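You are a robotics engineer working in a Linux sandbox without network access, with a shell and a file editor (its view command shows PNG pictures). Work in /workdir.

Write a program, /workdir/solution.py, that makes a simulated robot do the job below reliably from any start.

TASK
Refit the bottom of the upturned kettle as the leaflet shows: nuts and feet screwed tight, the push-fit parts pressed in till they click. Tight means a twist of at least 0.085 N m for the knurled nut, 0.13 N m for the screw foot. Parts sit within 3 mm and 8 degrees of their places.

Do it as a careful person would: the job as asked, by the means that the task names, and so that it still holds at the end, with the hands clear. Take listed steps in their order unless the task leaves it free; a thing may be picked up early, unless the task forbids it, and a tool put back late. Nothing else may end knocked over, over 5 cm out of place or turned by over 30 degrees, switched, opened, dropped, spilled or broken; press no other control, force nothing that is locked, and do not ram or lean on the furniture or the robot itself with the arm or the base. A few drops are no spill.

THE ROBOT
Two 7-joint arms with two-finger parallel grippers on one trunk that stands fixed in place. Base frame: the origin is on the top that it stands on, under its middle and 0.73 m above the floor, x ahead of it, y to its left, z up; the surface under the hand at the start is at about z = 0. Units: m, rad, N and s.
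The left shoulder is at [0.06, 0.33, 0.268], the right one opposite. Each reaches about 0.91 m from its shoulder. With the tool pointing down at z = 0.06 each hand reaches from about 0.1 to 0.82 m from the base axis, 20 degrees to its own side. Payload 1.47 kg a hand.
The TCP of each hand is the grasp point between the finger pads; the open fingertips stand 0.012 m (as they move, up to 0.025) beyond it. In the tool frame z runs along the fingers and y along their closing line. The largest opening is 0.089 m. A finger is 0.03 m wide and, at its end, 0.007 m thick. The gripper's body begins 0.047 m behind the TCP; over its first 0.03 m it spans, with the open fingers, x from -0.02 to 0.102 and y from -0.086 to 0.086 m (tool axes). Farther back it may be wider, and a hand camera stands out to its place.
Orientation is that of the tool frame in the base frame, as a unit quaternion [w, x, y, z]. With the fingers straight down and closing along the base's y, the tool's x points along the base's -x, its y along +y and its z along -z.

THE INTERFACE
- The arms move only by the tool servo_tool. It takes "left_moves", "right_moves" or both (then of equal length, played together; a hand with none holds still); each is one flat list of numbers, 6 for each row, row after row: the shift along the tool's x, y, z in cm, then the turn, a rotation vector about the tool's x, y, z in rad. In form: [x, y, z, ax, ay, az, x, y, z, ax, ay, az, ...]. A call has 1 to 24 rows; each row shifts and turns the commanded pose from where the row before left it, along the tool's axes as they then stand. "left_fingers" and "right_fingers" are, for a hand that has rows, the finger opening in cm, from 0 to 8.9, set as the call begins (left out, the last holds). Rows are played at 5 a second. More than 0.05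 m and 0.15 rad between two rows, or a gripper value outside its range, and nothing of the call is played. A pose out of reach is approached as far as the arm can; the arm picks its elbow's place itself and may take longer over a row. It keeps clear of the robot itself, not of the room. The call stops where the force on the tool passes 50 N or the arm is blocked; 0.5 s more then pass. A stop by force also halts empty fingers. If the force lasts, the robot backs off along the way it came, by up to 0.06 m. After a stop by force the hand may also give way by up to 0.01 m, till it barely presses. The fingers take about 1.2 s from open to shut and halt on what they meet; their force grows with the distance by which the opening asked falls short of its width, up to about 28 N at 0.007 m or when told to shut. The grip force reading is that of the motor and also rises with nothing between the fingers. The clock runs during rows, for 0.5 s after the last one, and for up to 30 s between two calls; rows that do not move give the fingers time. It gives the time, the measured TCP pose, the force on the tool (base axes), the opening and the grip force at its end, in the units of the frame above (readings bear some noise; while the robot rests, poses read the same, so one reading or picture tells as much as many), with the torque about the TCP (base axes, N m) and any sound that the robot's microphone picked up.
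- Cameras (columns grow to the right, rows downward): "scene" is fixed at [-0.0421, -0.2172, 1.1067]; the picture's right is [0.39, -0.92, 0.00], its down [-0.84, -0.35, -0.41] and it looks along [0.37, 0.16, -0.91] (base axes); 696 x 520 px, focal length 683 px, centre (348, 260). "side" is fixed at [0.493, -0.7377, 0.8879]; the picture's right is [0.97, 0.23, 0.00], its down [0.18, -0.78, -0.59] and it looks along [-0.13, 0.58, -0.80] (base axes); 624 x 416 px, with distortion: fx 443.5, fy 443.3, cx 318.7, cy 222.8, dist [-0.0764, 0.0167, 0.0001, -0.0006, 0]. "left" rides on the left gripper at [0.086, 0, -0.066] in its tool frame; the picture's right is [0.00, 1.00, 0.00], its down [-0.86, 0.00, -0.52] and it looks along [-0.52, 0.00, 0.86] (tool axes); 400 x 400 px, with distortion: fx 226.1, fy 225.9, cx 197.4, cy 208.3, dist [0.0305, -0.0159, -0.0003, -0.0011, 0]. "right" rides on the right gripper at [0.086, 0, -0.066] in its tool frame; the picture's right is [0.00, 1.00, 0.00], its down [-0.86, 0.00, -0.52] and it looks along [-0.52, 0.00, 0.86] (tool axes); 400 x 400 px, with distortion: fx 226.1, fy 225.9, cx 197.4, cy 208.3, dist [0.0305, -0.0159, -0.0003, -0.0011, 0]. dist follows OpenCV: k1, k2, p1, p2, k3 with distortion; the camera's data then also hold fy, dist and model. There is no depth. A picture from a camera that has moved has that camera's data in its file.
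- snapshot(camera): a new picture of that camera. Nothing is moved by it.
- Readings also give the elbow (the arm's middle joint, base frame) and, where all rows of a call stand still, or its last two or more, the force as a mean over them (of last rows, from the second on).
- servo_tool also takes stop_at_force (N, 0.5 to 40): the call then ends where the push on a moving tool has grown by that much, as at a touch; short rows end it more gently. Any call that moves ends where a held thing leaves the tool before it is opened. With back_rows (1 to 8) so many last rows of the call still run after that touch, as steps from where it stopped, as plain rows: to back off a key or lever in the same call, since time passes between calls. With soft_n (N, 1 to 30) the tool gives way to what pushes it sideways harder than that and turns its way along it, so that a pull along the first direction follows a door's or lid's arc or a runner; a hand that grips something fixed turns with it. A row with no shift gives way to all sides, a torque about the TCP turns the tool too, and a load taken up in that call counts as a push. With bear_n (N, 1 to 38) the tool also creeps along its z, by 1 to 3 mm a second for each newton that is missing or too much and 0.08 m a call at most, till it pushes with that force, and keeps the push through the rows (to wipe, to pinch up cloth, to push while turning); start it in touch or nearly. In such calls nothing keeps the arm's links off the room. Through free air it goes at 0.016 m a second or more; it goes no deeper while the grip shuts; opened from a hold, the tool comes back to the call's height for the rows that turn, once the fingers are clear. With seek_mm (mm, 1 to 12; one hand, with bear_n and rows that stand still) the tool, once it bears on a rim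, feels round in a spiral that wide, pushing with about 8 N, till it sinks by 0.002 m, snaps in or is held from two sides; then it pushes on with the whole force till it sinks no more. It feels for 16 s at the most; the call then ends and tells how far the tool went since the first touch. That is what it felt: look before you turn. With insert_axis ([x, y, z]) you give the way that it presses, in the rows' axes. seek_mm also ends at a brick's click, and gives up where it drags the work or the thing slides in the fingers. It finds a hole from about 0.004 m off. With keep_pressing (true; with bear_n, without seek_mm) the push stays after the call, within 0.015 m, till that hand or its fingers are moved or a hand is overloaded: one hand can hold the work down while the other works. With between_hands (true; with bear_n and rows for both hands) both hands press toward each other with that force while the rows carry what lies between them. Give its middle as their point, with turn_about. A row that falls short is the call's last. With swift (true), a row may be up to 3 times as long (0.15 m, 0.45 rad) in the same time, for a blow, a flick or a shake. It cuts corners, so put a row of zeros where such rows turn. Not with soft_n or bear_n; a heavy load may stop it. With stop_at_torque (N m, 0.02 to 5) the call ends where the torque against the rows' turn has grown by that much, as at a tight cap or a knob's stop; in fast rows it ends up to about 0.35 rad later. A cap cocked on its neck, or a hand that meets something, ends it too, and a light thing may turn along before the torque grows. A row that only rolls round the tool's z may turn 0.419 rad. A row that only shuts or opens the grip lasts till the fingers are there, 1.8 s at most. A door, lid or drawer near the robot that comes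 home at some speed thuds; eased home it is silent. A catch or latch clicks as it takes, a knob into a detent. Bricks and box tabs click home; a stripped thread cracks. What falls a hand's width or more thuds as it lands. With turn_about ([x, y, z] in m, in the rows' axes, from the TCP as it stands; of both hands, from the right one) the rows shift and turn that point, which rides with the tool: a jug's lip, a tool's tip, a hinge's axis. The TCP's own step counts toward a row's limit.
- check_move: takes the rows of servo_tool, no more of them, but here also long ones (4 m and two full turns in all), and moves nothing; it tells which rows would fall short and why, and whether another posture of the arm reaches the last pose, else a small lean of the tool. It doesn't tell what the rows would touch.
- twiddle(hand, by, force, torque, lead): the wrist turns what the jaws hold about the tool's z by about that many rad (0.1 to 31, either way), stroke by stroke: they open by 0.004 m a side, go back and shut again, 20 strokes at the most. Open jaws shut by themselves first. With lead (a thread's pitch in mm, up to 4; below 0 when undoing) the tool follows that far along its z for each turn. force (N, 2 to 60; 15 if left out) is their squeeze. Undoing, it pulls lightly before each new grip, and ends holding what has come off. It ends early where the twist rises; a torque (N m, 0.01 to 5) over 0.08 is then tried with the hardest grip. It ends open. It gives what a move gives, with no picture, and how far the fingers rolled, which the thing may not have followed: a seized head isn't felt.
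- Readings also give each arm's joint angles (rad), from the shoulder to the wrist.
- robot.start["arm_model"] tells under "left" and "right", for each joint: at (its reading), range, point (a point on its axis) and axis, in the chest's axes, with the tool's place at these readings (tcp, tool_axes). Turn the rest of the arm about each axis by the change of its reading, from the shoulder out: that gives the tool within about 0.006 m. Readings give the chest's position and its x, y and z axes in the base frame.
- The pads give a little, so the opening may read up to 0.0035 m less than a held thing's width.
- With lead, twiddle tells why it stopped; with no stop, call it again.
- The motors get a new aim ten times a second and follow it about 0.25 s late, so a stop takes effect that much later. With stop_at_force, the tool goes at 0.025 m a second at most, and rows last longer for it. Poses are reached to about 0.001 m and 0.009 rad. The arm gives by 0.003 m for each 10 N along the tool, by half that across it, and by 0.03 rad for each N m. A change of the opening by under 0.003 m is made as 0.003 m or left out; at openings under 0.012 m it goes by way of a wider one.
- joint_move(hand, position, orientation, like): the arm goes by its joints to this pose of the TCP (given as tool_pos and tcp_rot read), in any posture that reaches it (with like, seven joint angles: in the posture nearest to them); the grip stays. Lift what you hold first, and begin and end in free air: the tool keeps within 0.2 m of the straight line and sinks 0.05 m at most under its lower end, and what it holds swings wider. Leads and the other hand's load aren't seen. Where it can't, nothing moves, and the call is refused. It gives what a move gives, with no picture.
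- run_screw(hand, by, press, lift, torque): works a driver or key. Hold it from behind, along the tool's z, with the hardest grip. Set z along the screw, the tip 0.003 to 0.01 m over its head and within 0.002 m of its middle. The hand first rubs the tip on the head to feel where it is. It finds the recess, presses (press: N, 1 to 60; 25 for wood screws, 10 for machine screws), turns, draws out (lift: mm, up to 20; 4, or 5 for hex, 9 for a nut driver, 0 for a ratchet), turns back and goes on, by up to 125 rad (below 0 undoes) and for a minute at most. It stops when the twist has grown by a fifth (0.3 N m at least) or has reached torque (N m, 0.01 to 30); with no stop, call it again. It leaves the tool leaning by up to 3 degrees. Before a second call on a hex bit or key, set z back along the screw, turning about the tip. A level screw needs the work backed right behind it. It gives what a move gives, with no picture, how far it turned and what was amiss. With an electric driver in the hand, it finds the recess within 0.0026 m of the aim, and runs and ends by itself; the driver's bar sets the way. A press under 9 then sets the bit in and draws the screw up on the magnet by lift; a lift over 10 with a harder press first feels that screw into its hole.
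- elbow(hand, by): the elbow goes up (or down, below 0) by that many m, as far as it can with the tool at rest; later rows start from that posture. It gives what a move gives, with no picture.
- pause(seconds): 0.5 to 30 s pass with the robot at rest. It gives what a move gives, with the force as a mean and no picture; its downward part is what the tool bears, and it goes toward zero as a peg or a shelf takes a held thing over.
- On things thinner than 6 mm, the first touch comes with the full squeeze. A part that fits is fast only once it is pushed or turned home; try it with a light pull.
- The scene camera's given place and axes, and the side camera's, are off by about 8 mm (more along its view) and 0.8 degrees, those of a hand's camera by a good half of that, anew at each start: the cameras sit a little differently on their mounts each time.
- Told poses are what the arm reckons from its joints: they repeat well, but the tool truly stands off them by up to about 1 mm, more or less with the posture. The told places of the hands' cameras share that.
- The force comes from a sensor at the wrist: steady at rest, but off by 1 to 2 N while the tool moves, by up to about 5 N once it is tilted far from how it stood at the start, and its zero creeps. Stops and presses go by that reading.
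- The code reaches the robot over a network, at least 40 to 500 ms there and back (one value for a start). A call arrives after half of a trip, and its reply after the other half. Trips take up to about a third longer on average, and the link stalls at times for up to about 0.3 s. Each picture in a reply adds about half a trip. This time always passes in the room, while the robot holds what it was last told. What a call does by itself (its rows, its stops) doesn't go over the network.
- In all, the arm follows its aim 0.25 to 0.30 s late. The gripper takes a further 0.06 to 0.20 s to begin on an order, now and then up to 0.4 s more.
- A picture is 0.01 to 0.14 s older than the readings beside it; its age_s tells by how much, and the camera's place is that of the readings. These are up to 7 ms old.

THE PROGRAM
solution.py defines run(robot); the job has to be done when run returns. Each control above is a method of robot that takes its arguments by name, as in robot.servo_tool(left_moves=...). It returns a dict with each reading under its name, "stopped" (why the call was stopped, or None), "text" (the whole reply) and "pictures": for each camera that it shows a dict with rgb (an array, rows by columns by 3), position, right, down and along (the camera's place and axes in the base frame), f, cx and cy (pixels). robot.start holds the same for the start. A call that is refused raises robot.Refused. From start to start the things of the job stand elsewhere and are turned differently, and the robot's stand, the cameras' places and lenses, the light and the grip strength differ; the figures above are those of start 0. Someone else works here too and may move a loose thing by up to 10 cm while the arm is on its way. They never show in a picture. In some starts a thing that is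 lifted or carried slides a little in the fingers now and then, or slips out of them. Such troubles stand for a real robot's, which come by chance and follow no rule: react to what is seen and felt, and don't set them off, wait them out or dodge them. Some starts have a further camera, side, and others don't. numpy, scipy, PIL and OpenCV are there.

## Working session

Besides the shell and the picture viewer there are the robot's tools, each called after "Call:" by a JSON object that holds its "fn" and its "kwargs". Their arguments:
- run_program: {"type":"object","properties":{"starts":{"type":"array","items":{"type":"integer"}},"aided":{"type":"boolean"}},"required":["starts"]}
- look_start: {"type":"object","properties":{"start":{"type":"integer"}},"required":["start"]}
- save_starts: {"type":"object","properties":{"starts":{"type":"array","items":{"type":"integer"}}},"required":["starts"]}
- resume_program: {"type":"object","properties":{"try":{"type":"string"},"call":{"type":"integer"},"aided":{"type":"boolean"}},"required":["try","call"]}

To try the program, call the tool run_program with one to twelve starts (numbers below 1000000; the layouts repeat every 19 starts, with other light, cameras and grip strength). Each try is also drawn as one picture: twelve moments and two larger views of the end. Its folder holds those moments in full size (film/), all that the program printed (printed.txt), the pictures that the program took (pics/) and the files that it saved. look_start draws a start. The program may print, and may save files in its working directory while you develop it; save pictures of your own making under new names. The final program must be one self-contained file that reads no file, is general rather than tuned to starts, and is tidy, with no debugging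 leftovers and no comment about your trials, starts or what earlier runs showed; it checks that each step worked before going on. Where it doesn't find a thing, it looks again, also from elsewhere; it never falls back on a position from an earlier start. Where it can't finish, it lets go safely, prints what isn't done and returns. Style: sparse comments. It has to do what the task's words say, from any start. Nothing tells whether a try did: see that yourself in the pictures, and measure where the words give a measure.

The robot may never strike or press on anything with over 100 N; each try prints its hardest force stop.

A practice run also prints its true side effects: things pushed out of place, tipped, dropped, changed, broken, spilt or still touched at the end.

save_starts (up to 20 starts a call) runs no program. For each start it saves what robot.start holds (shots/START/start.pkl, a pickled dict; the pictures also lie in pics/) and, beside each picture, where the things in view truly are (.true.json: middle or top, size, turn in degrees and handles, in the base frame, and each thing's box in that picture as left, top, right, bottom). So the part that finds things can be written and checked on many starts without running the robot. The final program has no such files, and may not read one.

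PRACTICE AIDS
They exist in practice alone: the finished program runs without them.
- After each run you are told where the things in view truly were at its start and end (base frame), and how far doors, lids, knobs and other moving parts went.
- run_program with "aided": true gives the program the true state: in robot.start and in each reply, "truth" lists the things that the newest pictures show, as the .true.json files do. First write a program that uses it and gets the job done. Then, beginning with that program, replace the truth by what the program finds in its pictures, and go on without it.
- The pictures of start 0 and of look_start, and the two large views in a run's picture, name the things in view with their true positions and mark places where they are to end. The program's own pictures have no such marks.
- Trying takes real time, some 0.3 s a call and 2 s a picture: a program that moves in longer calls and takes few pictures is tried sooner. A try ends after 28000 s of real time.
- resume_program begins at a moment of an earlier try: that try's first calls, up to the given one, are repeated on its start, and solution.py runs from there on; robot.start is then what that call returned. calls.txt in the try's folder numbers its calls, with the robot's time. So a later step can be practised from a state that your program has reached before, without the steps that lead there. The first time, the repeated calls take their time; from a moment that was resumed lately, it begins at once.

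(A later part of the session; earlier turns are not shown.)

Call:
{"fn": "run_program", "kwargs": {"starts": [0,1,6], "aided": true}}

```text
start 0: the program ran to its end; ended at 2407 s after 1412 calls; force stops 0; side effects: none; picture: runs/033_start0/film.png
truly, at the start (base frame, m): thermal cut-out middle [0.341, 0.034, 0.007], turned 96.0 degrees; kettle control middle [0.505, 0.136, 0.015], turned -36.0 degrees; ceramic spacer middle [0.23, 0.23, 0.007], turned 144.0 degrees; ceramic spacer middle [0.296, -0.007, 0.007], turned 106.0 degrees; steam pipe middle [0.4, 0.036, 0.013], turned -5.0 degrees; coupler seal middle [0.18, -0.408, 0.006], turned -16.0 degrees; bottom cover middle [0.434, -0.388, 0.022], turned 106.0 degrees; knurled nut middle [0.601, -0.087, 0.006], turned -82.0 degrees; knurled nut middle [0.229, 0.173, 0.006], turned 2.0 degrees; red link middle [0.459, 0.261, 0.006], turned 6.0 degrees; blue link middle [0.329, 0.298, 0.006], turned 57.0 degrees; pilot light middle [0.111, -0.103, 0.006], turned 177.0 degrees; switch arm middle [0.394, 0.155, 0.005], turned -126.0 degrees; switch paddle middle [0.14, 0.134, 0.006], turned 155.0 degrees; screw foot middle [0.442, 0.061, 0.007], turned 136.0 degrees; screw foot middle [0.546, -0.153, 0.007], turned -35.0 degrees
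truly, at the end (base frame, m): kettle control middle [0.403, -0.119, 0.182], turned -90.0 degrees; ceramic spacer middle [0.369, -0.119, 0.161], turned 122.0 degrees; steam pipe middle [0.383, -0.15, 0.167], turned -20.0 degrees; coupler seal middle [0.404, -0.119, 0.177], turned 88.0 degrees; bottom cover middle [0.434, -0.388, 0.022], turned 106.0 degrees; knurled nut middle [0.369, -0.119, 0.177], turned -23.0 degrees; knurled nut middle [0.439, -0.119, 0.177], turned -4.0 degrees; red link middle [0.389, -0.089, 0.166], turned -89.0 degrees; blue link middle [0.419, -0.089, 0.166], turned -89.0 degrees; pilot light middle [0.425, -0.15, 0.166], turned -5.0 degrees; switch arm middle [0.394, 0.155, 0.005], turned -126.0 degrees; switch paddle middle [0.14, 0.134, 0.006], turned 155.0 degrees; screw foot middle [0.442, 0.061, 0.007], turned 136.0 degrees; screw foot middle [0.546, -0.153, 0.007], turned -35.0 degrees; screw foot middle [0.257, -0.121, 0.007], turned 26.0 degrees; vent cap middle [0.285, -0.068, 0.007], turned 108.0 degrees
Stopped: no coupler seal is to be seen
Not done: coupler seal, switch arm, bottom cover, screw foot, screw foot, screw foot, switch paddle, vent cap
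sim 2407 real 2897 cpu 442 seeks 2
 1600.3 1019 TROUBLE the coupler seal does not come right
 1949.0 1143 TROUBLE the coupler seal does not come right
 2047.7 1216 TROUBLE the seal does not go down

start 1: the program ran to its end; ended at 2794 s after 1477 calls; force stops 0; side effects: none; picture: runs/033_start1/film.png
truly, at the start (base frame, m): thermal cut-out middle [0.329, 0.056, 0.007], turned -116.0 degrees; kettle control middle [0.235, -0.04, 0.015], turned 13.0 degrees; ceramic spacer middle [0.345, -0.171, 0.007], turned 134.0 degrees; ceramic spacer middle [0.584, 0.151, 0.007], turned 122.0 degrees; steam pipe middle [0.45, 0.311, 0.013], turned 107.0 degrees; coupler seal middle [0.447, -0.314, 0.006], turned 5.0 degrees; bottom cover middle [0.587, -0.366, 0.022], turned 95.0 degrees; knurled nut middle [0.225, 0.189, 0.006], turned 165.0 degrees; knurled nut middle [0.573, 0.031, 0.006], turned -173.0 degrees; red link middle [0.498, 0.327, 0.006], turned 116.0 degrees; blue link middle [0.514, 0.128, 0.006], turned -5.0 degrees; pilot light middle [0.488, 0.217, 0.006], turned -3.0 degrees; switch arm middle [0.198, -0.188, 0.005], turned 157.0 degrees; switch paddle middle [0.275, 0.187, 0.006], turned 45.0 degrees; screw foot middle [0.287, -0.154, 0.007], turned 42.0 degrees; screw foot middle [0.39, -0.247, 0.007], turned 59.0 degrees
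truly, at the end (base frame, m): thermal cut-out middle [0.454, -0.069, 0.161], turned -140.0 degrees; kettle control middle [0.454, -0.069, 0.182], turned 89.0 degrees; ceramic spacer middle [0.489, -0.07, 0.161], turned 122.0 degrees; ceramic spacer middle [0.42, -0.069, 0.161], turned 95.0 degrees; coupler seal middle [0.455, -0.068, 0.177], turned -44.0 degrees; bottom cover middle [0.454, -0.068, 0.177], turned -90.0 degrees; knurled nut middle [0.42, -0.069, 0.177], turned 143.0 degrees; knurled nut middle [0.49, -0.069, 0.177], turned 171.0 degrees; red link middle [0.44, -0.039, 0.166], turned 89.0 degrees; blue link middle [0.47, -0.039, 0.166], turned 90.0 degrees; switch arm middle [0.454, -0.133, 0.167], turned -90.0 degrees; switch paddle middle [0.454, -0.159, 0.179], turned -90.0 degrees; screw foot middle [0.507, -0.1, 0.197], turned 51.0 degrees; screw foot middle [0.402, -0.099, 0.197], turned 50.0 degrees; screw foot middle [0.455, -0.008, 0.197], turned -116.0 degrees; vent cap middle [0.426, -0.101, 0.193], turned -50.0 degrees
All parts are fitted.
sim 2794 real 3982 cpu 180 seeks 4
  337.3  185 TROUBLE the blue link slipped out

start 6: the program ran to its end; ended at 2443 s after 1443 calls; force stops 0; side effects: none; picture: runs/033_start6/film.png
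truly, at the start (base frame, m): thermal cut-out middle [0.192, 0.22, 0.007], turned -143.0 degrees; kettle control middle [0.528, 0.249, 0.015], turned 102.0 degrees; ceramic spacer middle [0.272, -0.109, 0.007], turned 6.0 degrees; ceramic spacer middle [0.51, 0.11, 0.007], turned 155.0 degrees; steam pipe middle [0.448, 0.221, 0.013], turned 33.0 degrees; coupler seal middle [0.347, -0.137, 0.006], turned 173.0 degrees; bottom cover middle [0.472, -0.375, 0.022], turned -154.0 degrees; knurled nut middle [0.472, 0.134, 0.006], turned -18.0 degrees; knurled nut middle [0.283, 0.174, 0.006], turned 18.0 degrees; red link middle [0.503, 0.348, 0.006], turned -15.0 degrees; blue link middle [0.321, -0.047, 0.006], turned -103.0 degrees; pilot light middle [0.213, 0.058, 0.006], turned 21.0 degrees; switch arm middle [0.576, 0.15, 0.005], turned -82.0 degrees; switch paddle middle [0.22, -0.197, 0.006], turned -80.0 degrees; screw foot middle [0.261, -0.265, 0.007], turned 20.0 degrees; screw foot middle [0.296, -0.165, 0.007], turned 150.0 degrees
truly, at the end (base frame, m): thermal cut-out middle [0.454, -0.069, 0.161], turned 171.0 degrees; kettle control middle [0.454, -0.069, 0.182], turned 90.0 degrees; ceramic spacer middle [0.42, -0.069, 0.161], turned 141.0 degrees; steam pipe middle [0.434, -0.1, 0.167], turned 53.0 degrees; coupler seal middle [0.454, -0.069, 0.177], turned 15.0 degrees; bottom cover middle [0.455, -0.069, 0.177], turned -90.0 degrees; knurled nut middle [0.489, -0.069, 0.177], turned -38.0 degrees; knurled nut middle [0.419, -0.069, 0.177], turned -15.0 degrees; blue link middle [0.469, -0.039, 0.166], turned -90.0 degrees; pilot light middle [0.476, -0.1, 0.166], turned -44.0 degrees; switch arm middle [0.454, -0.133, 0.167], turned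 -90.0 degrees; switch paddle middle [0.454, -0.159, 0.179], turned 179.0 degrees; screw foot middle [0.454, -0.008, 0.197], turned 2.0 degrees; screw foot middle [0.507, -0.1, 0.197], turned 163.0 degrees; screw foot middle [0.401, -0.1, 0.197], turned 41.0 degrees; vent cap middle [0.427, -0.103, 0.193], turned 156.0 degrees
All parts are fitted.
sim 2442 real 3868 cpu 137 seeks 3
  605.2  361 TROUBLE the steam pipe stays too high
  665.6  402 TROUBLE the steam pipe stays too high
  864.9  526 TROUBLE the fingers did not close on the kettle control
```

```bash
cd /workdir; ls runs/033_start1 | grep -v '^v' ; grep -v '\[v\|scan \|SURVEY\|stroke' runs/033_start1/log.txt | cut -c1-170
```

```text
calls.txt
calls_dev.txt
film
film.png
log.txt
pics
printed.txt
solution.py
    8.8    6 WALLS [(0.64, array([0.832, 0.151]), (-0.0)), (0.53, array([0.383, 0.547]), (89.5)), (0.19, array([ 0.354, -0.293]), (-88.0))]
   21.9   10 CAL left 60 [456.3 -74.  160. ] -90.1 0.66
   31.8   14 CAL left 210 [453.1 -67.9 160. ] -90.0 0.81
   39.3   18 CAL left 300 [451.2 -69.3 159.9] -90.1 0.66
   47.2   21 CAL left 150 [457.6 -67.9 159.1] -90.0 0.71
   47.2   21 LENS left [ 1.86 -0.24  5.5 ] [ 0.07  0.34 -0.  ] [455.04 -70.18 154.7 ] -90.03 0.7
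   55.6   25 CAL right 270 [452.1 -66.4 161.9] -90.1 0.75
   64.7   29 CAL right 120 [457.2 -68.3 162.7] -90.0 0.82
   75.6   33 CAL right 0 [451.2 -72.9 162. ] -90.1 0.68
   82.8   36 CAL right 210 [455.3 -66.7 161.9] -90.0 0.76
   82.8   36 LENS right [ 2.76 -1.64  8.26] [-0.36  0.03  0.09] [454.97 -70.16 154.7 ] -90.11 0.75
   82.8   36 WALLS [(0.68, array([0.834, 0.214]), (0.0)), (0.56, array([0.369, 0.544]), (90.0)), (0.24, array([ 0.369, -0.291]), (-88.5))]
  103.0   39 STEP ceramic spacer
  103.0   39 plan ceramic spacer right cost 2.14 0.6 lean 0 final [ 343.4 -171.4    8. ] [0. 0. 1.]
  114.0   45 decide 1 False [(1.36, 'ceramic spacer', [0.0, 0.0, 1.0]), (0.99, 'ceramic spacer', [0.0, 1.0, 0.0]), (0.91, 'vent cap', [0.0, 0.0, -1.0]), (0.79, 'vent cap'
  114.0   45 plan ceramic spacer right cost 2.11 0.6 lean 0 final [ 344.3 -170.2    8. ] [0. 0. 1.]
  120.8   48 pick width 12.0 of 12.0 off [-0.12  0.24 -0.22]
  131.5   56 kettle [454.59 -70.08] -90.04 0.73
  135.2   59 kettle [454.73 -70.06] -90.11 0.7
  135.2   59 in hand [0.61 0.03 0.  ] [-0.  -0.2  0. ] 0.78
  143.2   64 over [-0.23 -0.55 27.3 ]
  146.6   65 down [0.17 0.95 0.3 ] limit 11.8
  149.0   67 laid [-0.03  0.95  0.4 ]
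  154.7   72 kettle [455.03 -69.84] -89.94 0.72
  154.7   72 STEP ceramic spacer
  154.7   72 plan ceramic spacer right cost 1.23 0.52 lean 0 final [584.2 151.    8. ] [0. 0. 1.]
  162.4   77 decide 1 False [(1.36, 'ceramic spacer', [0.0, 0.0, 1.0]), (1.03, 'ceramic spacer', [0.0, 1.0, 0.0]), (0.97, 'vent cap', [0.0, 0.0, -1.0]), (0.81, 'vent cap'
  162.4   77 plan ceramic spacer right cost 1.06 0.52 lean 0 final [584.  151.5   8. ] [0. 0. 1.]
  170.6   81 pick width 12.0 of 12.0 off [0.11 0.12 0.48]
  180.0   88 kettle [455.18 -70.02] -89.99 0.71
  183.7   91 kettle [455.05 -70.28] -89.98 0.7
  183.7   91 in hand [-0.36 -0.15 -0.  ] [ 0.   0.3 -0. ] 0.74
  187.4   93 over [ 0.03 -0.22 27.5 ]
  190.7   94 down [0.03 0.38 0.5 ] limit 11.8
  193.0   96 laid [0.03 0.38 0.5 ]
  200.1  102 kettle [454.8 -70. ] -89.82 0.72
  200.1  102 STEP thermal cut-out
  200.1  102 plan thermal cut-out right cost 2.18 1.59 lean 0 final [329.1  56.6   6.5] [0. 0. 1.]
  208.1  107 decide 1 False [(1.2, 'thermal cut-out', [0.0, 0.0, 1.0]), (0.93, 'thermal cut-out', [0.0, 1.0, 0.0])]
  208.1  107 plan thermal cut-out right cost 2.07 1.59 lean 0 final [329.2  56.5   6.5] [0. 0. 1.]
  219.2  113 pick width 17.6 of 17.6 off [-0.78 -0.09  0.56]
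  228.7  120 kettle [454.91 -69.95] -89.82 0.7
  233.4  123 kettle [455.02 -70.04] -89.77 0.7
  233.4  123 in hand [-0.64  0.01  0.  ] [ 0.   7.8 -0. ] 0.74
  241.2  128 over [0.63 0.71 5.9 ]
  243.1  129 down [ 0.23  0.01 -0.1 ] limit 1.4
  244.2  130 laid [ 0.13  0.01 -0.2 ]
  250.1  135 kettle [454.83 -69.85] -89.84 0.73
  250.1  135 STEP blue link
  250.1  135 plan blue link left cost 1.31 0.69 lean 0 [0. 1. 0.] [512.9 128.1   6. ] [0. 1. 0.]
  260.7  140 decide 1 False [(1.09, 'blue link', [-1.0, 0.0, 0.0]), (1.06, 'blue link', [0.0, 1.0, 0.0]), (1.05, 'blue link', [0.0, 0.0, 1.0])]
  267.9  144 decide 2 False [(1.17, 'blue link', [0.0, 1.0, 0.0]), (1.03, 'blue link', [-1.0, 0.0, 0.0]), (0.3, 'blue link', [0.0, 0.0, 1.0])]
  267.9  144 plan blue link left cost 1.18 0.69 lean 0 [0. 1. 0.] [514.  128.9   6. ] [0. 1. 0.]
  275.5  148 decide 2 False [(1.18, 'blue link', [0.0, 1.0, 0.0]), (1.0, 'blue link', [-1.0, 0.0, 0.0]), (0.41, 'blue link', [0.0, 0.0, 1.0])]
  275.5  148 plan blue link left cost 1.09 0.69 lean 0 [0. 1. 0.] [514.3 128.4   6. ] [0. 1. 0.]
  287.1  154 pick width 23.2 of 23.0 off [-0.27  0.96  0.5 ]
  297.5  160 put [380. 340.   6.] drop -0.0 lean 0 2.83
  313.7  171 decide 1 False [(1.14, 'blue link', [-1.0, 0.0, 0.0]), (1.14, 'blue link', [0.0, 1.0, 0.0]), (1.01, 'blue link', [0.0, 0.0, 1.0])]
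  320.5  175 decide 2 False [(1.17, 'blue link', [0.0, 1.0, 0.0]), (0.97, 'blue link', [-1.0, 0.0, 0.0]), (0.54, 'blue link', [0.0, 0.0, -1.0]), (0.07, 'blue link', [0.0,
  320.5  175 plan blue link left cost 3.81 3.36 lean 30 [0. 0. 1.] [379.8 338.9   6. ] [0. 1. 0.]
  327.0  179 decide 3 False [(1.17, 'blue link', [0.0, 1.0, 0.0]), (0.92, 'blue link', [-1.0, 0.0, 0.0])]
  327.0  179 plan blue link left cost 3.77 3.36 lean 30 [0. 0. 1.] [379.7 338.5   6. ] [0. 1. 0.]
  333.6  182 pick width 14.1 of 14.0 off [-0.26  0.09 -0.33]
  337.3  185 STOPPED stopped in row 3 (left hand): the held thing left the tool; the commanded pose is now the measured one
  337.3  185 TROUBLE the blue link slipped out
  338.8  186 STEP blue link
  629.7  317 plan blue link left cost 9.28 8.46 lean 30 [-1.  0. -0.] [399.7 319.1  11.5] [ 0.  0. -1.]
  639.5  321 decide 2 False [(1.18, 'blue link', [0.0, 0.0, -1.0]), (0.85, 'blue link', [-1.0, 0.0, 0.0]), (0.52, 'blue link', [0.0, 1.0, 0.0])]
  639.5  321 plan blue link left cost 9.0 8.46 lean 30 [-1.  0. -0.] [400.3 319.4  11.5] [ 0.  0. -1.]
  649.0  326 pick width 12.0 of 12.0 off [ 0.29 -0.1   0.27]
  666.6  334 put [240. 100.   7.] drop 1.3 lean 60 4.47
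  685.5  346 decide 1 False [(1.17, 'blue link', [0.0, 0.0, 1.0]), (1.17, 'blue link', [-1.0, 0.0, 0.0]), (0.81, 'blue link', [0.0, 1.0, 0.0])]
  693.2  350 decide 2 False [(1.14, 'blue link', [-1.0, 0.0, 0.0]), (1.0, 'blue link', [0.0, 1.0, 0.0]), (0.26, 'blue link', [0.0, 0.0, 1.0])]
  693.2  350 plan blue link right cost 3.23 2.6 lean 30 [0. 0. 1.] [241.1 100.1   7. ] [-1.  0.  0.]
  703.7  355 decide 1 False [(1.31, 'blue link', [-1.0, 0.0, 0.0]), (0.94, 'blue link', [0.0, 1.0, 0.0])]
  703.7  355 plan blue link right cost 3.0 2.6 lean 30 [0. 0. 1.] [240.1 100.4   7. ] [-1.  0.  0.]
  715.2  361 pick width 12.0 of 12.0 off [0.33 0.3  0.06]
  729.1  368 put [140.   60.   11.5] drop 0.0 lean 60 1.82
  741.8  375 plan blue link right cost 1.51 0.52 lean 0 final [140.   60.   11.5] [0. 0. 1.]
  749.6  379 decide 1 False [(1.11, 'blue link', [0.0, 0.0, 1.0]), (0.92, 'blue link', [-1.0, 0.0, 0.0]), (0.79, 'blue link', [0.0, 0.0, -1.0]), (0.75, 'blue link', [0.0,
  749.6  379 plan blue link right cost 1.25 0.52 lean 0 final [139.4  60.   11.5] [0. 0. 1.]
  760.5  385 pick width 12.0 of 12.0 off [-0.71 -0.61  0.18]
  769.8  392 kettle [454.85 -70.41] -89.78 0.75
  773.6  395 kettle [454.84 -70.2 ] -89.68 0.59
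  773.6  395 in hand [-0.1   0.41  0.  ] [ 0.  -4.7  0.3] 0.83
  777.4  397 over [0.15 0.31 9.3 ]
  779.5  398 down [0.05 0.31 0.3 ] limit 3.1
  785.4  403 clicked 1 [ 0.25  0.41 -0.7 ] [-4.3 -3.  25.1]
  793.5  410 kettle [455.13 -70.14] -89.9 0.71
  793.5  410 STEP red link
  802.1  415 decide 1 False [(1.27, 'red link', [0.0, 1.0, 0.0]), (1.1, 'red link', [-1.0, 0.0, 0.0]), (0.83, 'switch paddle', [0.0, 0.0, 1.0]), (0.74, 'switch paddle', [
  802.1  415 plan red link left cost 1.18 0.69 lean 0 [0. 1. 0.] [498.2 326.9   6. ] [0. 1. 0.]
  809.6  419 decide 2 False [(1.19, 'red link', [0.0, 1.0, 0.0]), (1.08, 'red link', [-1.0, 0.0, 0.0]), (0.78, 'switch paddle', [0.0, 0.0, 1.0]), (0.62, 'switch paddle', 
  809.6  419 plan red link left cost 1.09 0.69 lean 0 [0. 1. 0.] [497.5 327.5   6. ] [0. 1. 0.]
  821.5  425 pick width 22.7 of 23.0 off [-0.7   0.06 -0.6 ]
  832.2  431 put [380. 340.   6.] drop -0.0 lean 0 2.69
  848.2  442 decide 1 False [(1.12, 'red link', [-1.0, 0.0, 0.0]), (1.12, 'red link', [0.0, 1.0, 0.0]), (0.87, 'red link', [0.0, 0.0, 1.0]), (0.77, 'switch paddle', [0.0,
  855.2  446 decide 2 False [(1.06, 'red link', [-1.0, 0.0, 0.0]), (0.72, 'switch paddle', [0.0, 0.0, -1.0]), (0.65, 'switch paddle', [0.0, 1.0, 0.0]), (0.62, 'red link',
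  855.2  446 plan red link left cost 3.06 2.6 lean 30 [0. 0. 1.] [381.3 336.6   7. ] [-1.  0.  0.]
  861.5  450 decide 3 False [(1.19, 'red link', [0.0, 1.0, 0.0]), (1.0, 'red link', [-1.0, 0.0, 0.0]), (0.66, 'switch paddle', [0.0, 0.0, -1.0]), (0.62, 'switch paddle', 
  861.5  450 plan red link left cost 3.77 3.36 lean 30 [0. 0. 1.] [380.  338.3   6. ] [0. 1. 0.]
  871.4  455 pick width 14.1 of 14.0 off [ 0.17 -0.28  0.11]
  884.0  462 put [440.  160.   11.5] drop 0.0 lean 60 2.69
  896.3  469 plan red link left cost 2.52 1.95 lean 0 final [440.  160.   11.5] [0. 0. 1.]
  901.8  473 decide 1 False [(1.21, 'red link', [0.0, 0.0, 1.0]), (0.93, 'red link', [0.0, 1.0, 0.0]), (0.81, 'red link', [-1.0, 0.0, 0.0]), (0.81, 'switch paddle', [0.0,
  901.8  473 plan red link left cost 2.37 1.95 lean 0 final [439.8 160.2  11.5] [0. 0. 1.]
  912.2  479 pick width 14.1 of 14.0 off [ 0.16 -0.24 -0.78]
  922.6  486 kettle [455.3  -69.82] -89.84 0.66
  926.6  489 kettle [455.04 -69.95] -89.93 0.63
  926.6  489 in hand [-0.23  0.47 -0.  ] [-0.   4.2  1. ] 0.7
  931.8  492 over [0.14 0.37 9.  ]
  934.0  493 down [ 0.34 -0.33  0.5 ] limit 3.1
  938.7  497 clicked 1 [ 0.64 -0.13 -0.7 ] [-3.7  5.  19.5]
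  946.2  503 kettle [455.26 -70.13] -89.9 0.65
  946.2  503 STEP steam pipe
  946.2  503 plan steam pipe left cost 0.98 0.43 lean 0 final [450.8 311.2  14. ] [0. 0. 1.]
  955.4  508 decide 2 False [(1.18, 'steam pipe', [0.0, 0.0, 1.0]), (0.23, 'steam pipe', [0.0, 1.0, 0.0])]
  955.4  508 plan steam pipe left cost 0.88 0.43 lean 0 final [450.7 312.   14. ] [0. 0. 1.]
  964.2  512 pick width 11.2 of 12.0 off [ 0.69 -0.44 -0.02]
  973.8  519 kettle [455.   -70.12] -89.75 0.63
  978.4  522 kettle [455.09 -70.2 ] -89.8 0.61
  978.4  522 in hand [-0.83  0.51 -0.  ] [ 0. -0.  0.] 0.58
  983.4  525 over [ 0.21 -0.33 16.6 ]
  985.8  526 down [ 0.71 -0.43  4.4 ] limit 10.7
  998.5  534 laid [ 0.71 -1.63 -0.6 ]
 1005.6  540 kettle [454.3  -71.17] -88.93 0.64
 1005.6  540 STEP pilot light
 1013.6  545 decide 1 False [(1.19, 'pilot light', [0.0, 1.0, 0.0]), (0.93, 'pilot light', [0.0, 0.0, 1.0])]
 1013.6  545 plan pilot light left cost 1.15 0.69 lean 0 [0. 1. 0.] [487.3 217.3   6. ] [0. 1. 0.]
 1020.3  549 plan pilot light left cost 1.13 0.69 lean 0 [0. 1. 0.] [476.1 156.7   6. ] [0. 1. 0.]
 1027.2  553 decide 1 False [(1.18, 'pilot light', [0.0, 1.0, 0.0]), (0.98, 'pilot light', [0.0, 0.0, 1.0])]
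 1027.2  553 plan pilot light left cost 1.1 0.69 lean 0 [0. 1. 0.] [476.5 156.9   6. ] [0. 1. 0.]
 1035.0  556 pick width 12.0 of 12.0 off [ 0.05 -0.1   0.38]
 1046.5  563 put [440. 300.   6.] drop 0.0 lean 0 3.0
 1060.3  572 decide 1 False [(1.13, 'pilot light', [0.0, 1.0, 0.0]), (1.04, 'pilot light', [0.0, 0.0, 1.0])]
 1060.3  572 plan pilot light left cost 3.85 3.03 lean 54 [0. 0. 1.] [440.1 300.8   6. ] [0. 1. 0.]
 1072.0  577 decide 2 False [(1.1, 'pilot light', [0.0, 1.0, 0.0]), (0.95, 'pilot light', [0.0, 0.0, 1.0])]
 1072.0  577 plan pilot light left cost 3.56 3.03 lean 54 [0. 0. 1.] [441.2 299.3   6. ] [0. 1. 0.]
 1083.1  583 pick width 11.5 of 12.0 off [ 1.   -0.06 -0.19]
 1096.4  590 put [440.  260.   11.2] drop 0.0 lean 36 -0.21
 1107.9  597 plan pilot light left cost 1.09 0.54 lean 0 final [440.  260.   11.2] [0. 0. 1.]
 1111.8  600 decide 1 False [(1.11, 'pilot light', [0.0, 0.0, 1.0]), (0.82, 'pilot light', [0.0, 1.0, 0.0])]
 1111.8  600 plan pilot light left cost 0.94 0.54 lean 0 final [441.6 258.9  11.3] [0. 0. 1.]
 1122.1  606 pick width 12.0 of 12.0 off [ 0.29  0.64 -0.02]
 1132.0  613 kettle [454.15 -71.26] -88.99 0.62
 1136.1  616 kettle [454.3  -71.34] -88.94 0.61
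 1136.1  616 in hand [ 1.58 -0.01 -0.  ] [ 0.  -6.5 -0. ] 0.66
 1143.9  621 over [-0.33  0.18  9.7 ]
 1145.6  622 down [ 0.27 -0.22  6.6 ] limit 3.6
 1163.2  623 SEEK [0.57 0.08 4.1 ] head pan, tilt: [-0.04, 1.023] None
 1174.5  624 STOPPED stopped in row 3 (left hand): it sank and bears again, or is held from two sides; the commanded pose is now the measured one
 1174.5  624 SEEK [2.17 0.08 2.7 ] stopped in row 3 (left hand): it sank and bears again, or is held from two sides; the commanded pose is now the measured one stopped in
 1174.5  624 clicked 1 [2.17 0.08 2.7 ] [-1.8  0.9  0.8]
 1179.4  628 kettle [454.74 -70.39] -89.28 0.64
 1179.4  628 STEP kettle control
 1179.4  628 plan kettle control left cost 1.0 0.43 lean 0 final [235.5 -40.2  15.1] [0. 0. 1.]
 1187.5  633 decide 1 False [(1.16, 'kettle control', [0.0, 0.0, 1.0]), (0.71, 'kettle control', [0.0, 0.0, -1.0])]
 1187.5  633 plan kettle control left cost 0.84 0.43 lean 0 final [235.5 -40.9  15.1] [0. 0. 1.]
 1200.4  639 pick width 22.1 of 21.8 off [0.36 0.16 0.23]
 1210.3  646 kettle [454.65 -70.7 ] -89.24 0.63
 1214.8  649 kettle [454.79 -70.09] -89.27 0.6
 1214.8  649 in hand [-0.17 -0.43  0.  ] [-0.   0.5  0.8] 0.63
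 1218.7  651 over [ 0.14  0.22 13.4 ]
 1221.2  652 down [0.24 0.02 0.1 ] limit 4.8
 1224.7  655 laid [ 0.24 -0.18  0.1 ]
 1232.0  661 kettle [454.99 -70.28] -89.39 0.62
 1232.0  661 STEP knurled nut
 1232.0  661 plan knurled nut left cost 2.6 1.43 lean 0 final [573.4  31.5   6.3] [0. 0. 1.]
 1238.5  665 decide 2 False [(1.29, 'knurled nut', [0.0, 0.0, 1.0]), (1.05, 'knurled nut', [0.0, 1.0, 0.0])]
 1238.5  665 plan knurled nut left cost 2.49 1.43 lean 0 final [573.5  31.9   6.3] [0. 0. 1.]
 1249.4  671 pick width 14.1 of 14.0 off [ 0.32 -0.24 -0.38]
 1258.6  678 kettle [454.87 -70.26] -89.44 0.66
 1262.3  681 kettle [454.98 -70.02] -89.32 0.66
 1262.3  681 in hand [-1.14  0.03  0.  ] [-0.  3.  0.] 0.62
 1270.2  686 over [-0.08 -0.12 10.5 ]
 1272.1  687 down [0.02 0.18 4.6 ] limit 5.0
 1275.8  690 arc -5 65 height 4.6
 1525.3  823 kettle [455.94 -68.67] -90.88 0.65
 1525.3  823 STEP knurled nut
 1525.3  823 plan knurled nut right cost 2.28 1.59 lean 0 final [226.1 189.8   6.3] [0. 0. 1.]
 1538.1  829 decide 2 False [(1.24, 'knurled nut', [0.0, 0.0, 1.0]), (1.0, 'knurled nut', [0.0, 1.0, 0.0])]
 1538.1  829 plan knurled nut right cost 2.02 1.59 lean 0 final [226.2 189.1   6.3] [0. 0. 1.]
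 1544.9  832 pick width 14.1 of 14.0 off [ 0.02  0.47 -0.28]
 1553.5  839 kettle [455.92 -68.79] -90.98 0.7
 1557.4  842 kettle [455.81 -68.91] -90.95 0.62
 1557.4  842 in hand [-1.    0.17 -0.  ] [-0.  -8.6  0. ] 0.8
 1565.4  847 over [-0.77  0.17  9.5 ]
 1567.2  848 down [-0.37 -0.13  4.6 ] limit 5.0
 1569.6  850 arc -65 5 height 4.6
 1831.8  992 kettle [456.1  -69.21] -91.13 0.65
 1831.8  992 STEP coupler seal
 1831.8  992 plan coupler seal right cost 2.19 1.69 lean 0 final [ 446.7 -314.1    6.4] [0. 0. 1.]
 1839.6  997 decide 1 False [(1.31, 'coupler seal', [0.0, 0.0, 1.0]), (0.76, 'coupler seal', [0.0, 1.0, 0.0])]
 1839.6  997 plan coupler seal right cost 2.09 1.69 lean 0 final [ 447.3 -314.     6.3] [0. 0. 1.]
 1846.0 1000 pick width 21.1 of 31.0 off [ 0.32 -0.   -0.33]
 1856.0 1007 kettle [455.8  -69.63] -91.08 0.71
 1859.6 1010 kettle [456.  -69.5] -91.16 0.68
 1859.6 1010 in hand [-0.32 -0.71 -0.  ] [ 0.  -1.2 -0. ] 0.46
 1863.3 1012 over [-0.13  0.23 29.  ]
 1864.9 1013 down [ 0.17  0.23 25.8 ] limit 25.3
 1877.8 1022 kettle [455.66 -69.44] -91.06 0.7
 1887.9 1028 top [-0.06  0.14 20.34]
 1901.4 1039 top pressed -2.46 [-3.1 -1.7 21.1]
 1907.9 1045 kettle [455.81 -69.29] -90.97 0.72
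 1907.9 1045 STEP switch arm
 1919.3 1051 decide 1 False [(1.2, 'switch arm', [0.0, 1.0, 0.0]), (0.78, 'switch arm', [0.0, -1.0, 0.0]), (0.63, 'switch arm', [0.0, 0.0, -1.0])]
 1919.3 1051 plan switch arm right cost 5.52 3.4 lean 60 [0. 0. 1.] [ 198.4 -188.1    5. ] [0. 1. 0.]
 1934.3 1058 decide 1 False [(1.31, 'switch arm', [0.0, 1.0, 0.0]), (0.84, 'switch arm', [0.0, 0.0, -1.0]), (0.84, 'switch arm', [0.0, 0.0, 1.0]), (0.64, 'switch arm', [0
 1934.3 1058 plan switch arm right cost 5.2 3.4 lean 60 [0. 0. 1.] [ 198.2 -187.7    5. ] [0. 1. 0.]
 1946.4 1064 pick width 72.0 of 72.0 off [0.25 0.31 0.66]
 1959.5 1071 put [220.   80.   12.5] drop 0.0 lean 30 1.32
 1969.2 1076 plan switch arm right cost 2.21 1.65 lean 0 final [220.   80.   12.5] [0. 0. 1.]
 1977.5 1081 decide 1 False [(1.29, 'switch arm', [0.0, 0.0, -1.0]), (1.2, 'switch arm', [0.0, 0.0, 1.0])]
 1977.5 1081 plan switch arm left cost 1.61 0.98 lean 30 [ 1.  0. -0.] [217.9  83.4  12.5] [ 0.  0. -1.]
 1990.8 1088 decide 1 False [(1.16, 'switch arm', [0.0, 0.0, -1.0]), (1.14, 'switch arm', [0.0, 0.0, 1.0])]
 2005.7 1095 plan switch arm right cost 2.36 1.65 lean 0 final [220.3  80.7  12.5] [0. 0. 1.]
 2016.6 1100 decide 1 False [(1.25, 'switch arm', [0.0, 0.0, 1.0]), (1.23, 'switch arm', [0.0, 0.0, -1.0]), (0.71, 'switch arm', [0.0, 1.0, 0.0])]
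 2033.1 1108 plan switch arm right cost 2.31 1.76 lean 0 final [218.6  81.   12.5] [0. 0. 1.]
 2040.0 1112 decide 1 False [(1.31, 'switch arm', [0.0, 0.0, 1.0]), (1.28, 'switch arm', [0.0, 0.0, -1.0]), (0.69, 'switch arm', [0.0, 1.0, 0.0])]
 2047.8 1116 decide 2 False [(1.23, 'switch arm', [0.0, 0.0, 1.0]), (0.9, 'switch arm', [0.0, 0.0, -1.0]), (0.64, 'switch arm', [0.0, 1.0, 0.0]), (0.62, 'switch arm', [0.
 2047.8 1116 plan switch arm right cost 2.26 1.76 lean 0 final [219.5  80.4  12.5] [0. 0. 1.]
 2055.5 1120 decide 2 False [(1.21, 'switch arm', [0.0, 0.0, 1.0]), (0.89, 'switch arm', [0.0, 0.0, -1.0]), (0.66, 'switch arm', [0.0, 1.0, 0.0])]
 2055.5 1120 plan switch arm right cost 2.17 1.76 lean 0 final [219.5  80.5  12.5] [0. 0. 1.]
 2062.7 1123 pick width 9.9 of 10.0 off [-0.11 -0.12  0.52]
 2072.1 1130 kettle [455.73 -68.91] -90.92 0.64
 2076.3 1133 kettle [455.62 -68.87] -90.89 0.6
 2076.3 1133 in hand [-0.42  0.14 -0.  ] [-0.  -0.5 -0.4] 0.88
 2080.3 1135 over [-0.24 -0.04 10.  ]
 2082.4 1136 down [ 0.06 -0.04  0.6 ] limit 3.6
 2086.0 1139 clicked 1 [ 0.06 -0.24 -0.7 ] [-3.3 -2.  16.6]
 2093.5 1145 kettle [455.4  -69.04] -90.99 0.66
 2093.5 1145 STEP bottom cover
 2093.5 1145 plan bottom cover right cost 1.87 0.48 lean 0 final [ 587.  -365.2   22.5] [0. 0. 1.]
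 2099.3 1148 kettle [455.24 -68.99] -91.21 0.73
 2108.7 1153 plan bottom cover right cost 1.75 0.48 lean 0 final [ 587.1 -365.6   22.5] [0. 0. 1.]
 2119.6 1159 pick width 34.7 of 35.6 off [-0.46 -0.11  0.15]
 2130.1 1166 in hand [ 0.17 -0.13 -0.  ] [ 0.  -0.5  0.1] 0.69
 2134.3 1168 over [ 0.06 -0.02 17.81]
 2136.8 1169 down [0.16 0.38 0.21] limit 7.0
 2139.4 1171 laid [0.46 0.48 0.11]
 2145.2 1176 kettle [455.46 -68.84] -90.97 0.75
 2145.2 1176 STEP screw foot
 2145.2 1176 plan screw foot left cost 2.27 1.53 lean 0 final [ 231.5 -254.3    7.8] [0. 0. 1.]
 2156.0 1182 decide 1 False [(1.1, 'screw foot', [0.0, 0.0, 1.0]), (1.03, 'screw foot', [0.0, 0.0, -1.0]), (0.93, 'screw foot', [0.0, 1.0, 0.0])]
 2156.0 1182 plan screw foot left cost 2.01 1.53 lean 0 final [ 232.6 -254.2    7.8] [0. 0. 1.]
 2162.8 1185 pick width 18.9 of 18.6 off [ 0.13 -0.5  -0.14]
 2171.9 1192 kettle [455.42 -69.07] -90.67 0.81
 2175.6 1195 kettle [455.43 -68.79] -90.66 0.7
 2175.6 1195 in hand [ 0.15  0.21 -0.  ] [-0.  14.1  0. ] 0.6
 2183.4 1200 over [ 0.04 -0.54 11.7 ]
 2185.3 1201 down [ 0.54 -0.14  6.  ] limit 6.4
 2189.9 1205 arc -120 200 height 5.7
 2284.7 1243 kettle [455.88 -68.33] -90.56 0.77
 2284.7 1243 STEP screw foot
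 2284.7 1243 plan screw foot left cost 1.94 1.44 lean 0 final [ 286.9 -155.5    7.8] [0. 0. 1.]
 2293.4 1248 decide 2 False [(1.12, 'screw foot', [0.0, 0.0, 1.0]), (1.01, 'screw foot', [0.0, 0.0, -1.0]), (0.77, 'screw foot', [0.0, 1.0, 0.0])]
 2293.4 1248 plan screw foot left cost 1.85 1.44 lean 0 final [ 287.3 -154.6    7.8] [0. 0. 1.]
 2299.8 1251 pick width 18.9 of 18.6 off [-0.21 -0.05 -0.04]
 2309.3 1258 kettle [455.42 -68.06] -90.66 0.76
 2313.6 1261 kettle [455.06 -67.98] -90.49 0.7
 2313.6 1261 in hand [-0.32 -0.09  0.  ] [-0.  17.2  0. ] 0.52
 2317.3 1263 over [-1.90e-01 -1.00e-02  1.22e+01]
 2319.1 1264 down [ 0.51 -0.31  5.9 ] limit 6.4
 2322.7 1267 arc -90 235 height 5.7
 2415.2 1299 kettle [454.15 -69.12] -89.48 0.65
 2415.2 1299 STEP screw foot
 2415.2 1299 plan screw foot right cost 2.24 1.53 lean 0 final [ 389.2 -246.3    7.8] [0. 0. 1.]
 2427.4 1305 decide 1 False [(1.12, 'screw foot', [0.0, 0.0, -1.0]), (1.12, 'screw foot', [0.0, 0.0, 1.0]), (0.97, 'screw foot', [0.0, 1.0, 0.0])]
 2437.8 1311 decide 2 False [(1.06, 'screw foot', [0.0, 0.0, 1.0]), (0.98, 'screw foot', [0.0, 0.0, -1.0]), (0.83, 'screw foot', [0.0, 1.0, 0.0])]
 2437.8 1311 plan screw foot right cost 2.0 1.53 lean 0 final [ 390.7 -247.7    7.8] [0. 0. 1.]
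 2443.8 1315 decide 3 False [(1.07, 'screw foot', [0.0, 0.0, 1.0]), (0.92, 'screw foot', [0.0, 0.0, -1.0]), (0.81, 'screw foot', [0.0, 1.0, 0.0])]
 2443.8 1315 plan screw foot right cost 1.97 1.53 lean 0 final [ 390.5 -247.7    7.8] [0. 0. 1.]
 2450.2 1318 pick width 17.9 of 18.6 off [ 0.03 -0.14 -0.24]
 2459.2 1325 kettle [454.45 -69.16] -89.7 0.74
 2462.7 1328 kettle [454.55 -69.19] -89.65 0.62
 2462.7 1328 in hand [-0.24  0.16  0.  ] [ 0.  12.6  0. ] 0.58
 2466.4 1330 over [ 1.30e-01 -1.00e-02  1.23e+01]
 2468.1 1331 down [ 0.23 -0.21  8.8 ] limit 6.4
 2485.7 1332 SEEK [-0.17 -0.81  5.5 ] head pan, tilt: [-0.04, 1.023] None
 2486.9 1333 arc -255 70 height 5.7
 2593.8 1373 kettle [455.8  -70.01] -90.45 0.6
 2593.8 1373 STEP switch paddle
 2593.8 1373 plan switch paddle right cost 2.21 1.68 lean 0 final [274.2 186.5   6.3] [0. 0. 1.]
 2601.6 1378 decide 2 False [(1.19, 'switch paddle', [0.0, 0.0, 1.0]), (0.82, 'switch paddle', [0.0, 0.0, -1.0]), (0.77, 'switch paddle', [0.0, 1.0, 0.0]), (0.6, 'red lin
 2601.6 1378 plan switch paddle right cost 2.09 1.68 lean 0 final [275.6 187.1   6.3] [0. 0. 1.]
 2610.5 1382 pick width 20.0 of 20.0 off [0.1  0.19 0.15]
 2620.8 1389 kettle [456.04 -68.97] -90.47 0.65
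 2624.3 1392 kettle [456.01 -69.09] -90.35 0.61
 2624.3 1392 in hand [ 0.82 -0.05  0.  ] [-0.   3.5  0.4] 0.83
 2633.0 1397 over [-0.94 -0.91 10.3 ]
 2634.9 1398 down [-1.04 -0.31  6.  ] limit 4.0
 2652.9 1399 SEEK [-2.74 -2.71  1.8 ] head pan, tilt: [-0.04, 1.023] None
 2656.4 1402 clicked 1 [-1.44 -2.71  0.4 ] [ 0.6 -2.1 20. ]
 2664.5 1408 kettle [454.69 -68.18] -90.42 0.66
 2664.5 1408 STEP vent cap
 2736.4 1441 plan vent cap left cost 2.41 1.75 lean 0 final [ 291.5 -315.7    6.7] [0. 0. 1.]
 2749.3 1447 decide 1 False [(1.35, 'vent cap', [0.0, 0.0, 1.0]), (1.11, 'vent cap', [0.0, 0.0, -1.0]), (1.06, 'vent cap', [0.0, 1.0, 0.0]), (0.88, 'ceramic spacer', [0.0
 2749.3 1447 plan vent cap left cost 2.15 1.75 lean 0 final [ 291.7 -316.     6.8] [0. 0. 1.]
 2757.1 1451 pick width 15.7 of 16.0 off [-0.09  0.08  0.15]
 2766.1 1458 kettle [454.65 -68.24] -90.45 0.69
 2769.9 1461 kettle [454.81 -68.25] -90.42 0.62
 2769.9 1461 in hand [0.31 0.11 0.  ] [-0.   3.1 -0. ] 0.7
 2773.9 1463 over [-0.03 -0.45  8.1 ]
 2775.8 1464 down [ 0.17 -0.25  1.3 ] limit 2.6
 2781.8 1469 clicked 1 [-0.23 -0.35  0.  ] [-3.2  3.8 22.5]
 2790.4 1476 kettle [454.74 -68.55] -90.41 0.66
```

View /workdir/runs/033_start1/film.png

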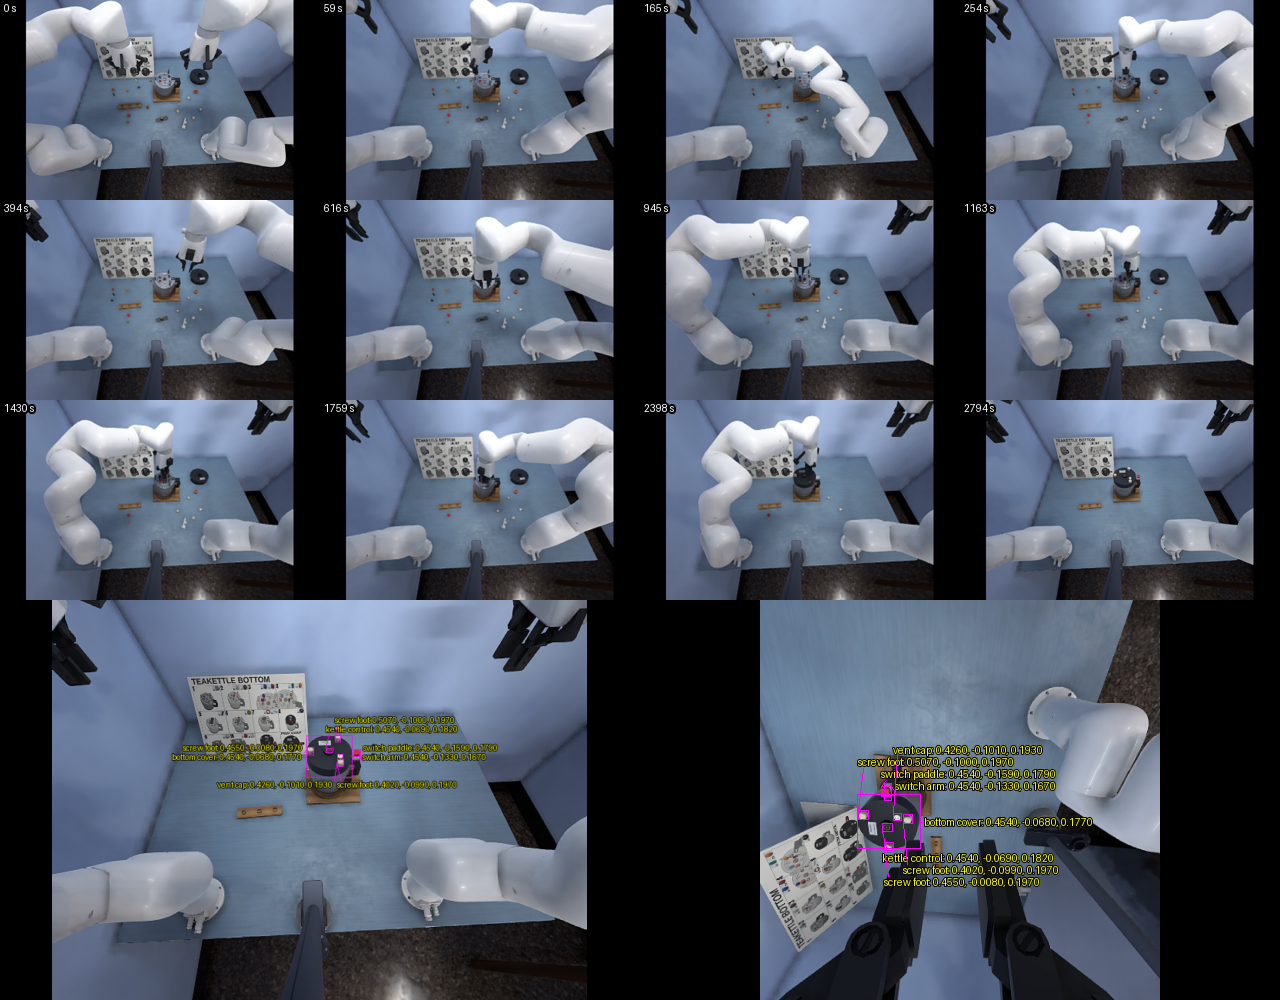

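```bash
cd /workdir; cat > /tmp/lg.sh <<'E'
#!/bin/bash
# lg.sh run from to [width]
awk -v a=$2 -v b=$3 '$1>=a && $1<=b' /workdir/runs/$1/log.txt | grep -v "${5:-SURVEY\|stroke\| scan }" | sed 's/\[v\([0-9]*\) \(.\).*/v\1\2/; s/  */ /g; s/\.0\b/./g' | cut -c1-${4:-150}
E
cat > /tmp/cl.sh <<'E'
#!/bin/bash
awk -v a=$2 -v b=$3 '$1>=a && $1<=b' /workdir/runs/$1/calls_dev.txt | sed 's/  */ /g; s/_moves//; s/_fingers/_f/; s/| None//g; s/stop_at_/s/; s/; the commanded.*//' | cut -c1-${4:-170}
E
chmod +x /tmp/lg.sh /tmp/cl.sh; /tmp/lg.sh 033_start0 1200 1420 130;  /tmp/lg.sh 033_start0 1940 2100 130
```

```text
 1232. 888 v090r
 1232. 888 kettle [ 403.89 -119.16] -89.69 0.58
 1232. 888 STEP coupler seal
 1232. 888 plan coupler seal right cost 2.55 1.61 lean 35 [0. 0. 1.] [ 180.1 -406.8 6.4] [0. 0. 1.]
 1245.1 893 v091r
 1251.3 896 v092r
 1251.3 896 plan coupler seal right cost 2.52 1.61 lean 35 [0. 0. 1.] [ 178.9 -408.8 6.4] [0. 0. 1.]
 1262.7 899 v093r
 1269.2 902 v094r
 1269.2 902 plan coupler seal right cost 2.53 1.61 lean 35 [0. 0. 1.] [ 178.1 -408.1 6.4] [0. 0. 1.]
 1280. 905 v095r
 1286.8 908 v096r
 1286.8 908 plan coupler seal right cost 2.52 1.61 lean 35 [0. 0. 1.] [ 179.6 -407.7 6.4] [0. 0. 1.]
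 1298.5 911 v097r
 1304.8 914 v098r
 1304.8 914 plan coupler seal right cost 2.52 1.61 lean 35 [0. 0. 1.] [ 179.3 -408.8 6.4] [0. 0. 1.]
 1316.5 917 v099r
 1323.1 920 v100r
 1323.1 920 plan coupler seal right cost 2.52 1.61 lean 35 [0. 0. 1.] [ 179.2 -408.4 6.4] [0. 0. 1.]
 1334.1 923 v101r
 1340.7 926 v102r
 1340.7 926 plan coupler seal right cost 2.53 1.61 lean 35 [0. 0. 1.] [ 178.9 -408.6 6.4] [0. 0. 1.]
 1352. 929 v103r
 1357.9 932 v104r
 1357.9 932 plan coupler seal right cost 2.48 1.61 lean 35 [0. 0. 1.] [ 179.1 -408.2 6.4] [0. 0. 1.]
 1368.5 935 v105r
 1375.1 938 v106r
 1375.1 938 plan coupler seal right cost 2.52 1.61 lean 35 [0. 0. 1.] [ 178.9 -408. 6.4] [0. 0. 1.]
 1386.9 941 v107r
 1393.3 944 v108r
 1393.3 944 plan coupler seal right cost 2.53 1.61 lean 35 [0. 0. 1.] [ 180. -408.2 6.4] [0. 0. 1.]
 1404.8 947 v109r
 1414.4 952 v110l
 1414.4 952 plan coupler seal right cost 2.55 1.61 lean 35 [0. 0. 1.] [ 179.5 -408.7 6.4] [0. 0. 1.]
 1949. 1143 v169r
 1949. 1143 TROUBLE the coupler seal does not come right
 1949. 1143 STEP coupler seal
 1955.1 1146 v170r
 1955.1 1146 plan coupler seal right cost 2.89 1.61 lean 35 [0. 0. 1.] [ 178.7 -408.5 6.4] [0. 0. 1.]
 1966.4 1149 v171r
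 1966.4 1149 decide 1 False [(1.29, 'coupler seal', [0., 0., 1.])]
 1966.4 1149 plan coupler seal right cost 2.64 1.61 lean 35 [0. 0. 1.] [ 180.4 -407.5 6.3] [0. 0. 1.]
 1978.1 1152 pick width 20. of 31. off [ 0.07 0.03 -0.5 ]
 1979.2 1154 v172r
 1985. 1158 v173r
 1985. 1158 put [ 360. -560. 6.4] drop 0. lean 35 1.13
 1994.3 1165 plan coupler seal right cost 2.21 1.69 lean 0 final [ 360. -560. 6.4] [0. 0. 1.]
 1998. 1169 v174r
 1998. 1169 decide 1 False [(1.27, 'coupler seal', [0., 0., 1.]), (0.77, 'coupler seal', [0., 1., 0.])]
 1998. 1169 plan coupler seal right cost 2.1 1.69 lean 0 final [ 359.6 -560.2 6.3] [0. 0. 1.]
 2005.7 1175 pick width 21.5 of 31. off [-0.26 0.48 -0.33]
 2006.8 1177 v175r
 2013.7 1182 v176r
 2013.7 1182 kettle [ 403.71 -119.37] -89.78 0.56
 2016.1 1185 v177r
 2016.1 1185 kettle [ 403.81 -119.49] -89.84 0.62
 2016.1 1185 in hand [-0.27 0.63 -0. ] [ 0. -0.5 -0. ] 0.57
 2020.8 1189 over [-0.08 0.16 29. ]
 2022. 1190 down [ 0.72 0.16 25.6 ] limit 25.3
 2031.6 1199 v178r
 2031.6 1199 kettle [ 403.76 -119.42] -89.76 0.56
 2036.9 1203 top [ 0.24 -0.28 23.04]
 2046.1 1214 top pressed -2.76 [-6.3 -0.2 21.3]
 2047.7 1216 TROUBLE the seal does not go down
 2048.5 1217 STOPPED stopped in row 1 (right hand): the held thing left the tool; the commanded pose is now the measured one
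 2049.3 1218 STEP coupler seal
 2055.9 1222 v179r
 2061.8 1226 v180r
 2066.3 1229 v181r
 2075.6 1233 v182r
 2082.9 1236 v183r
 2088.8 1240 v184r
 2095.9 1243 v185r
```

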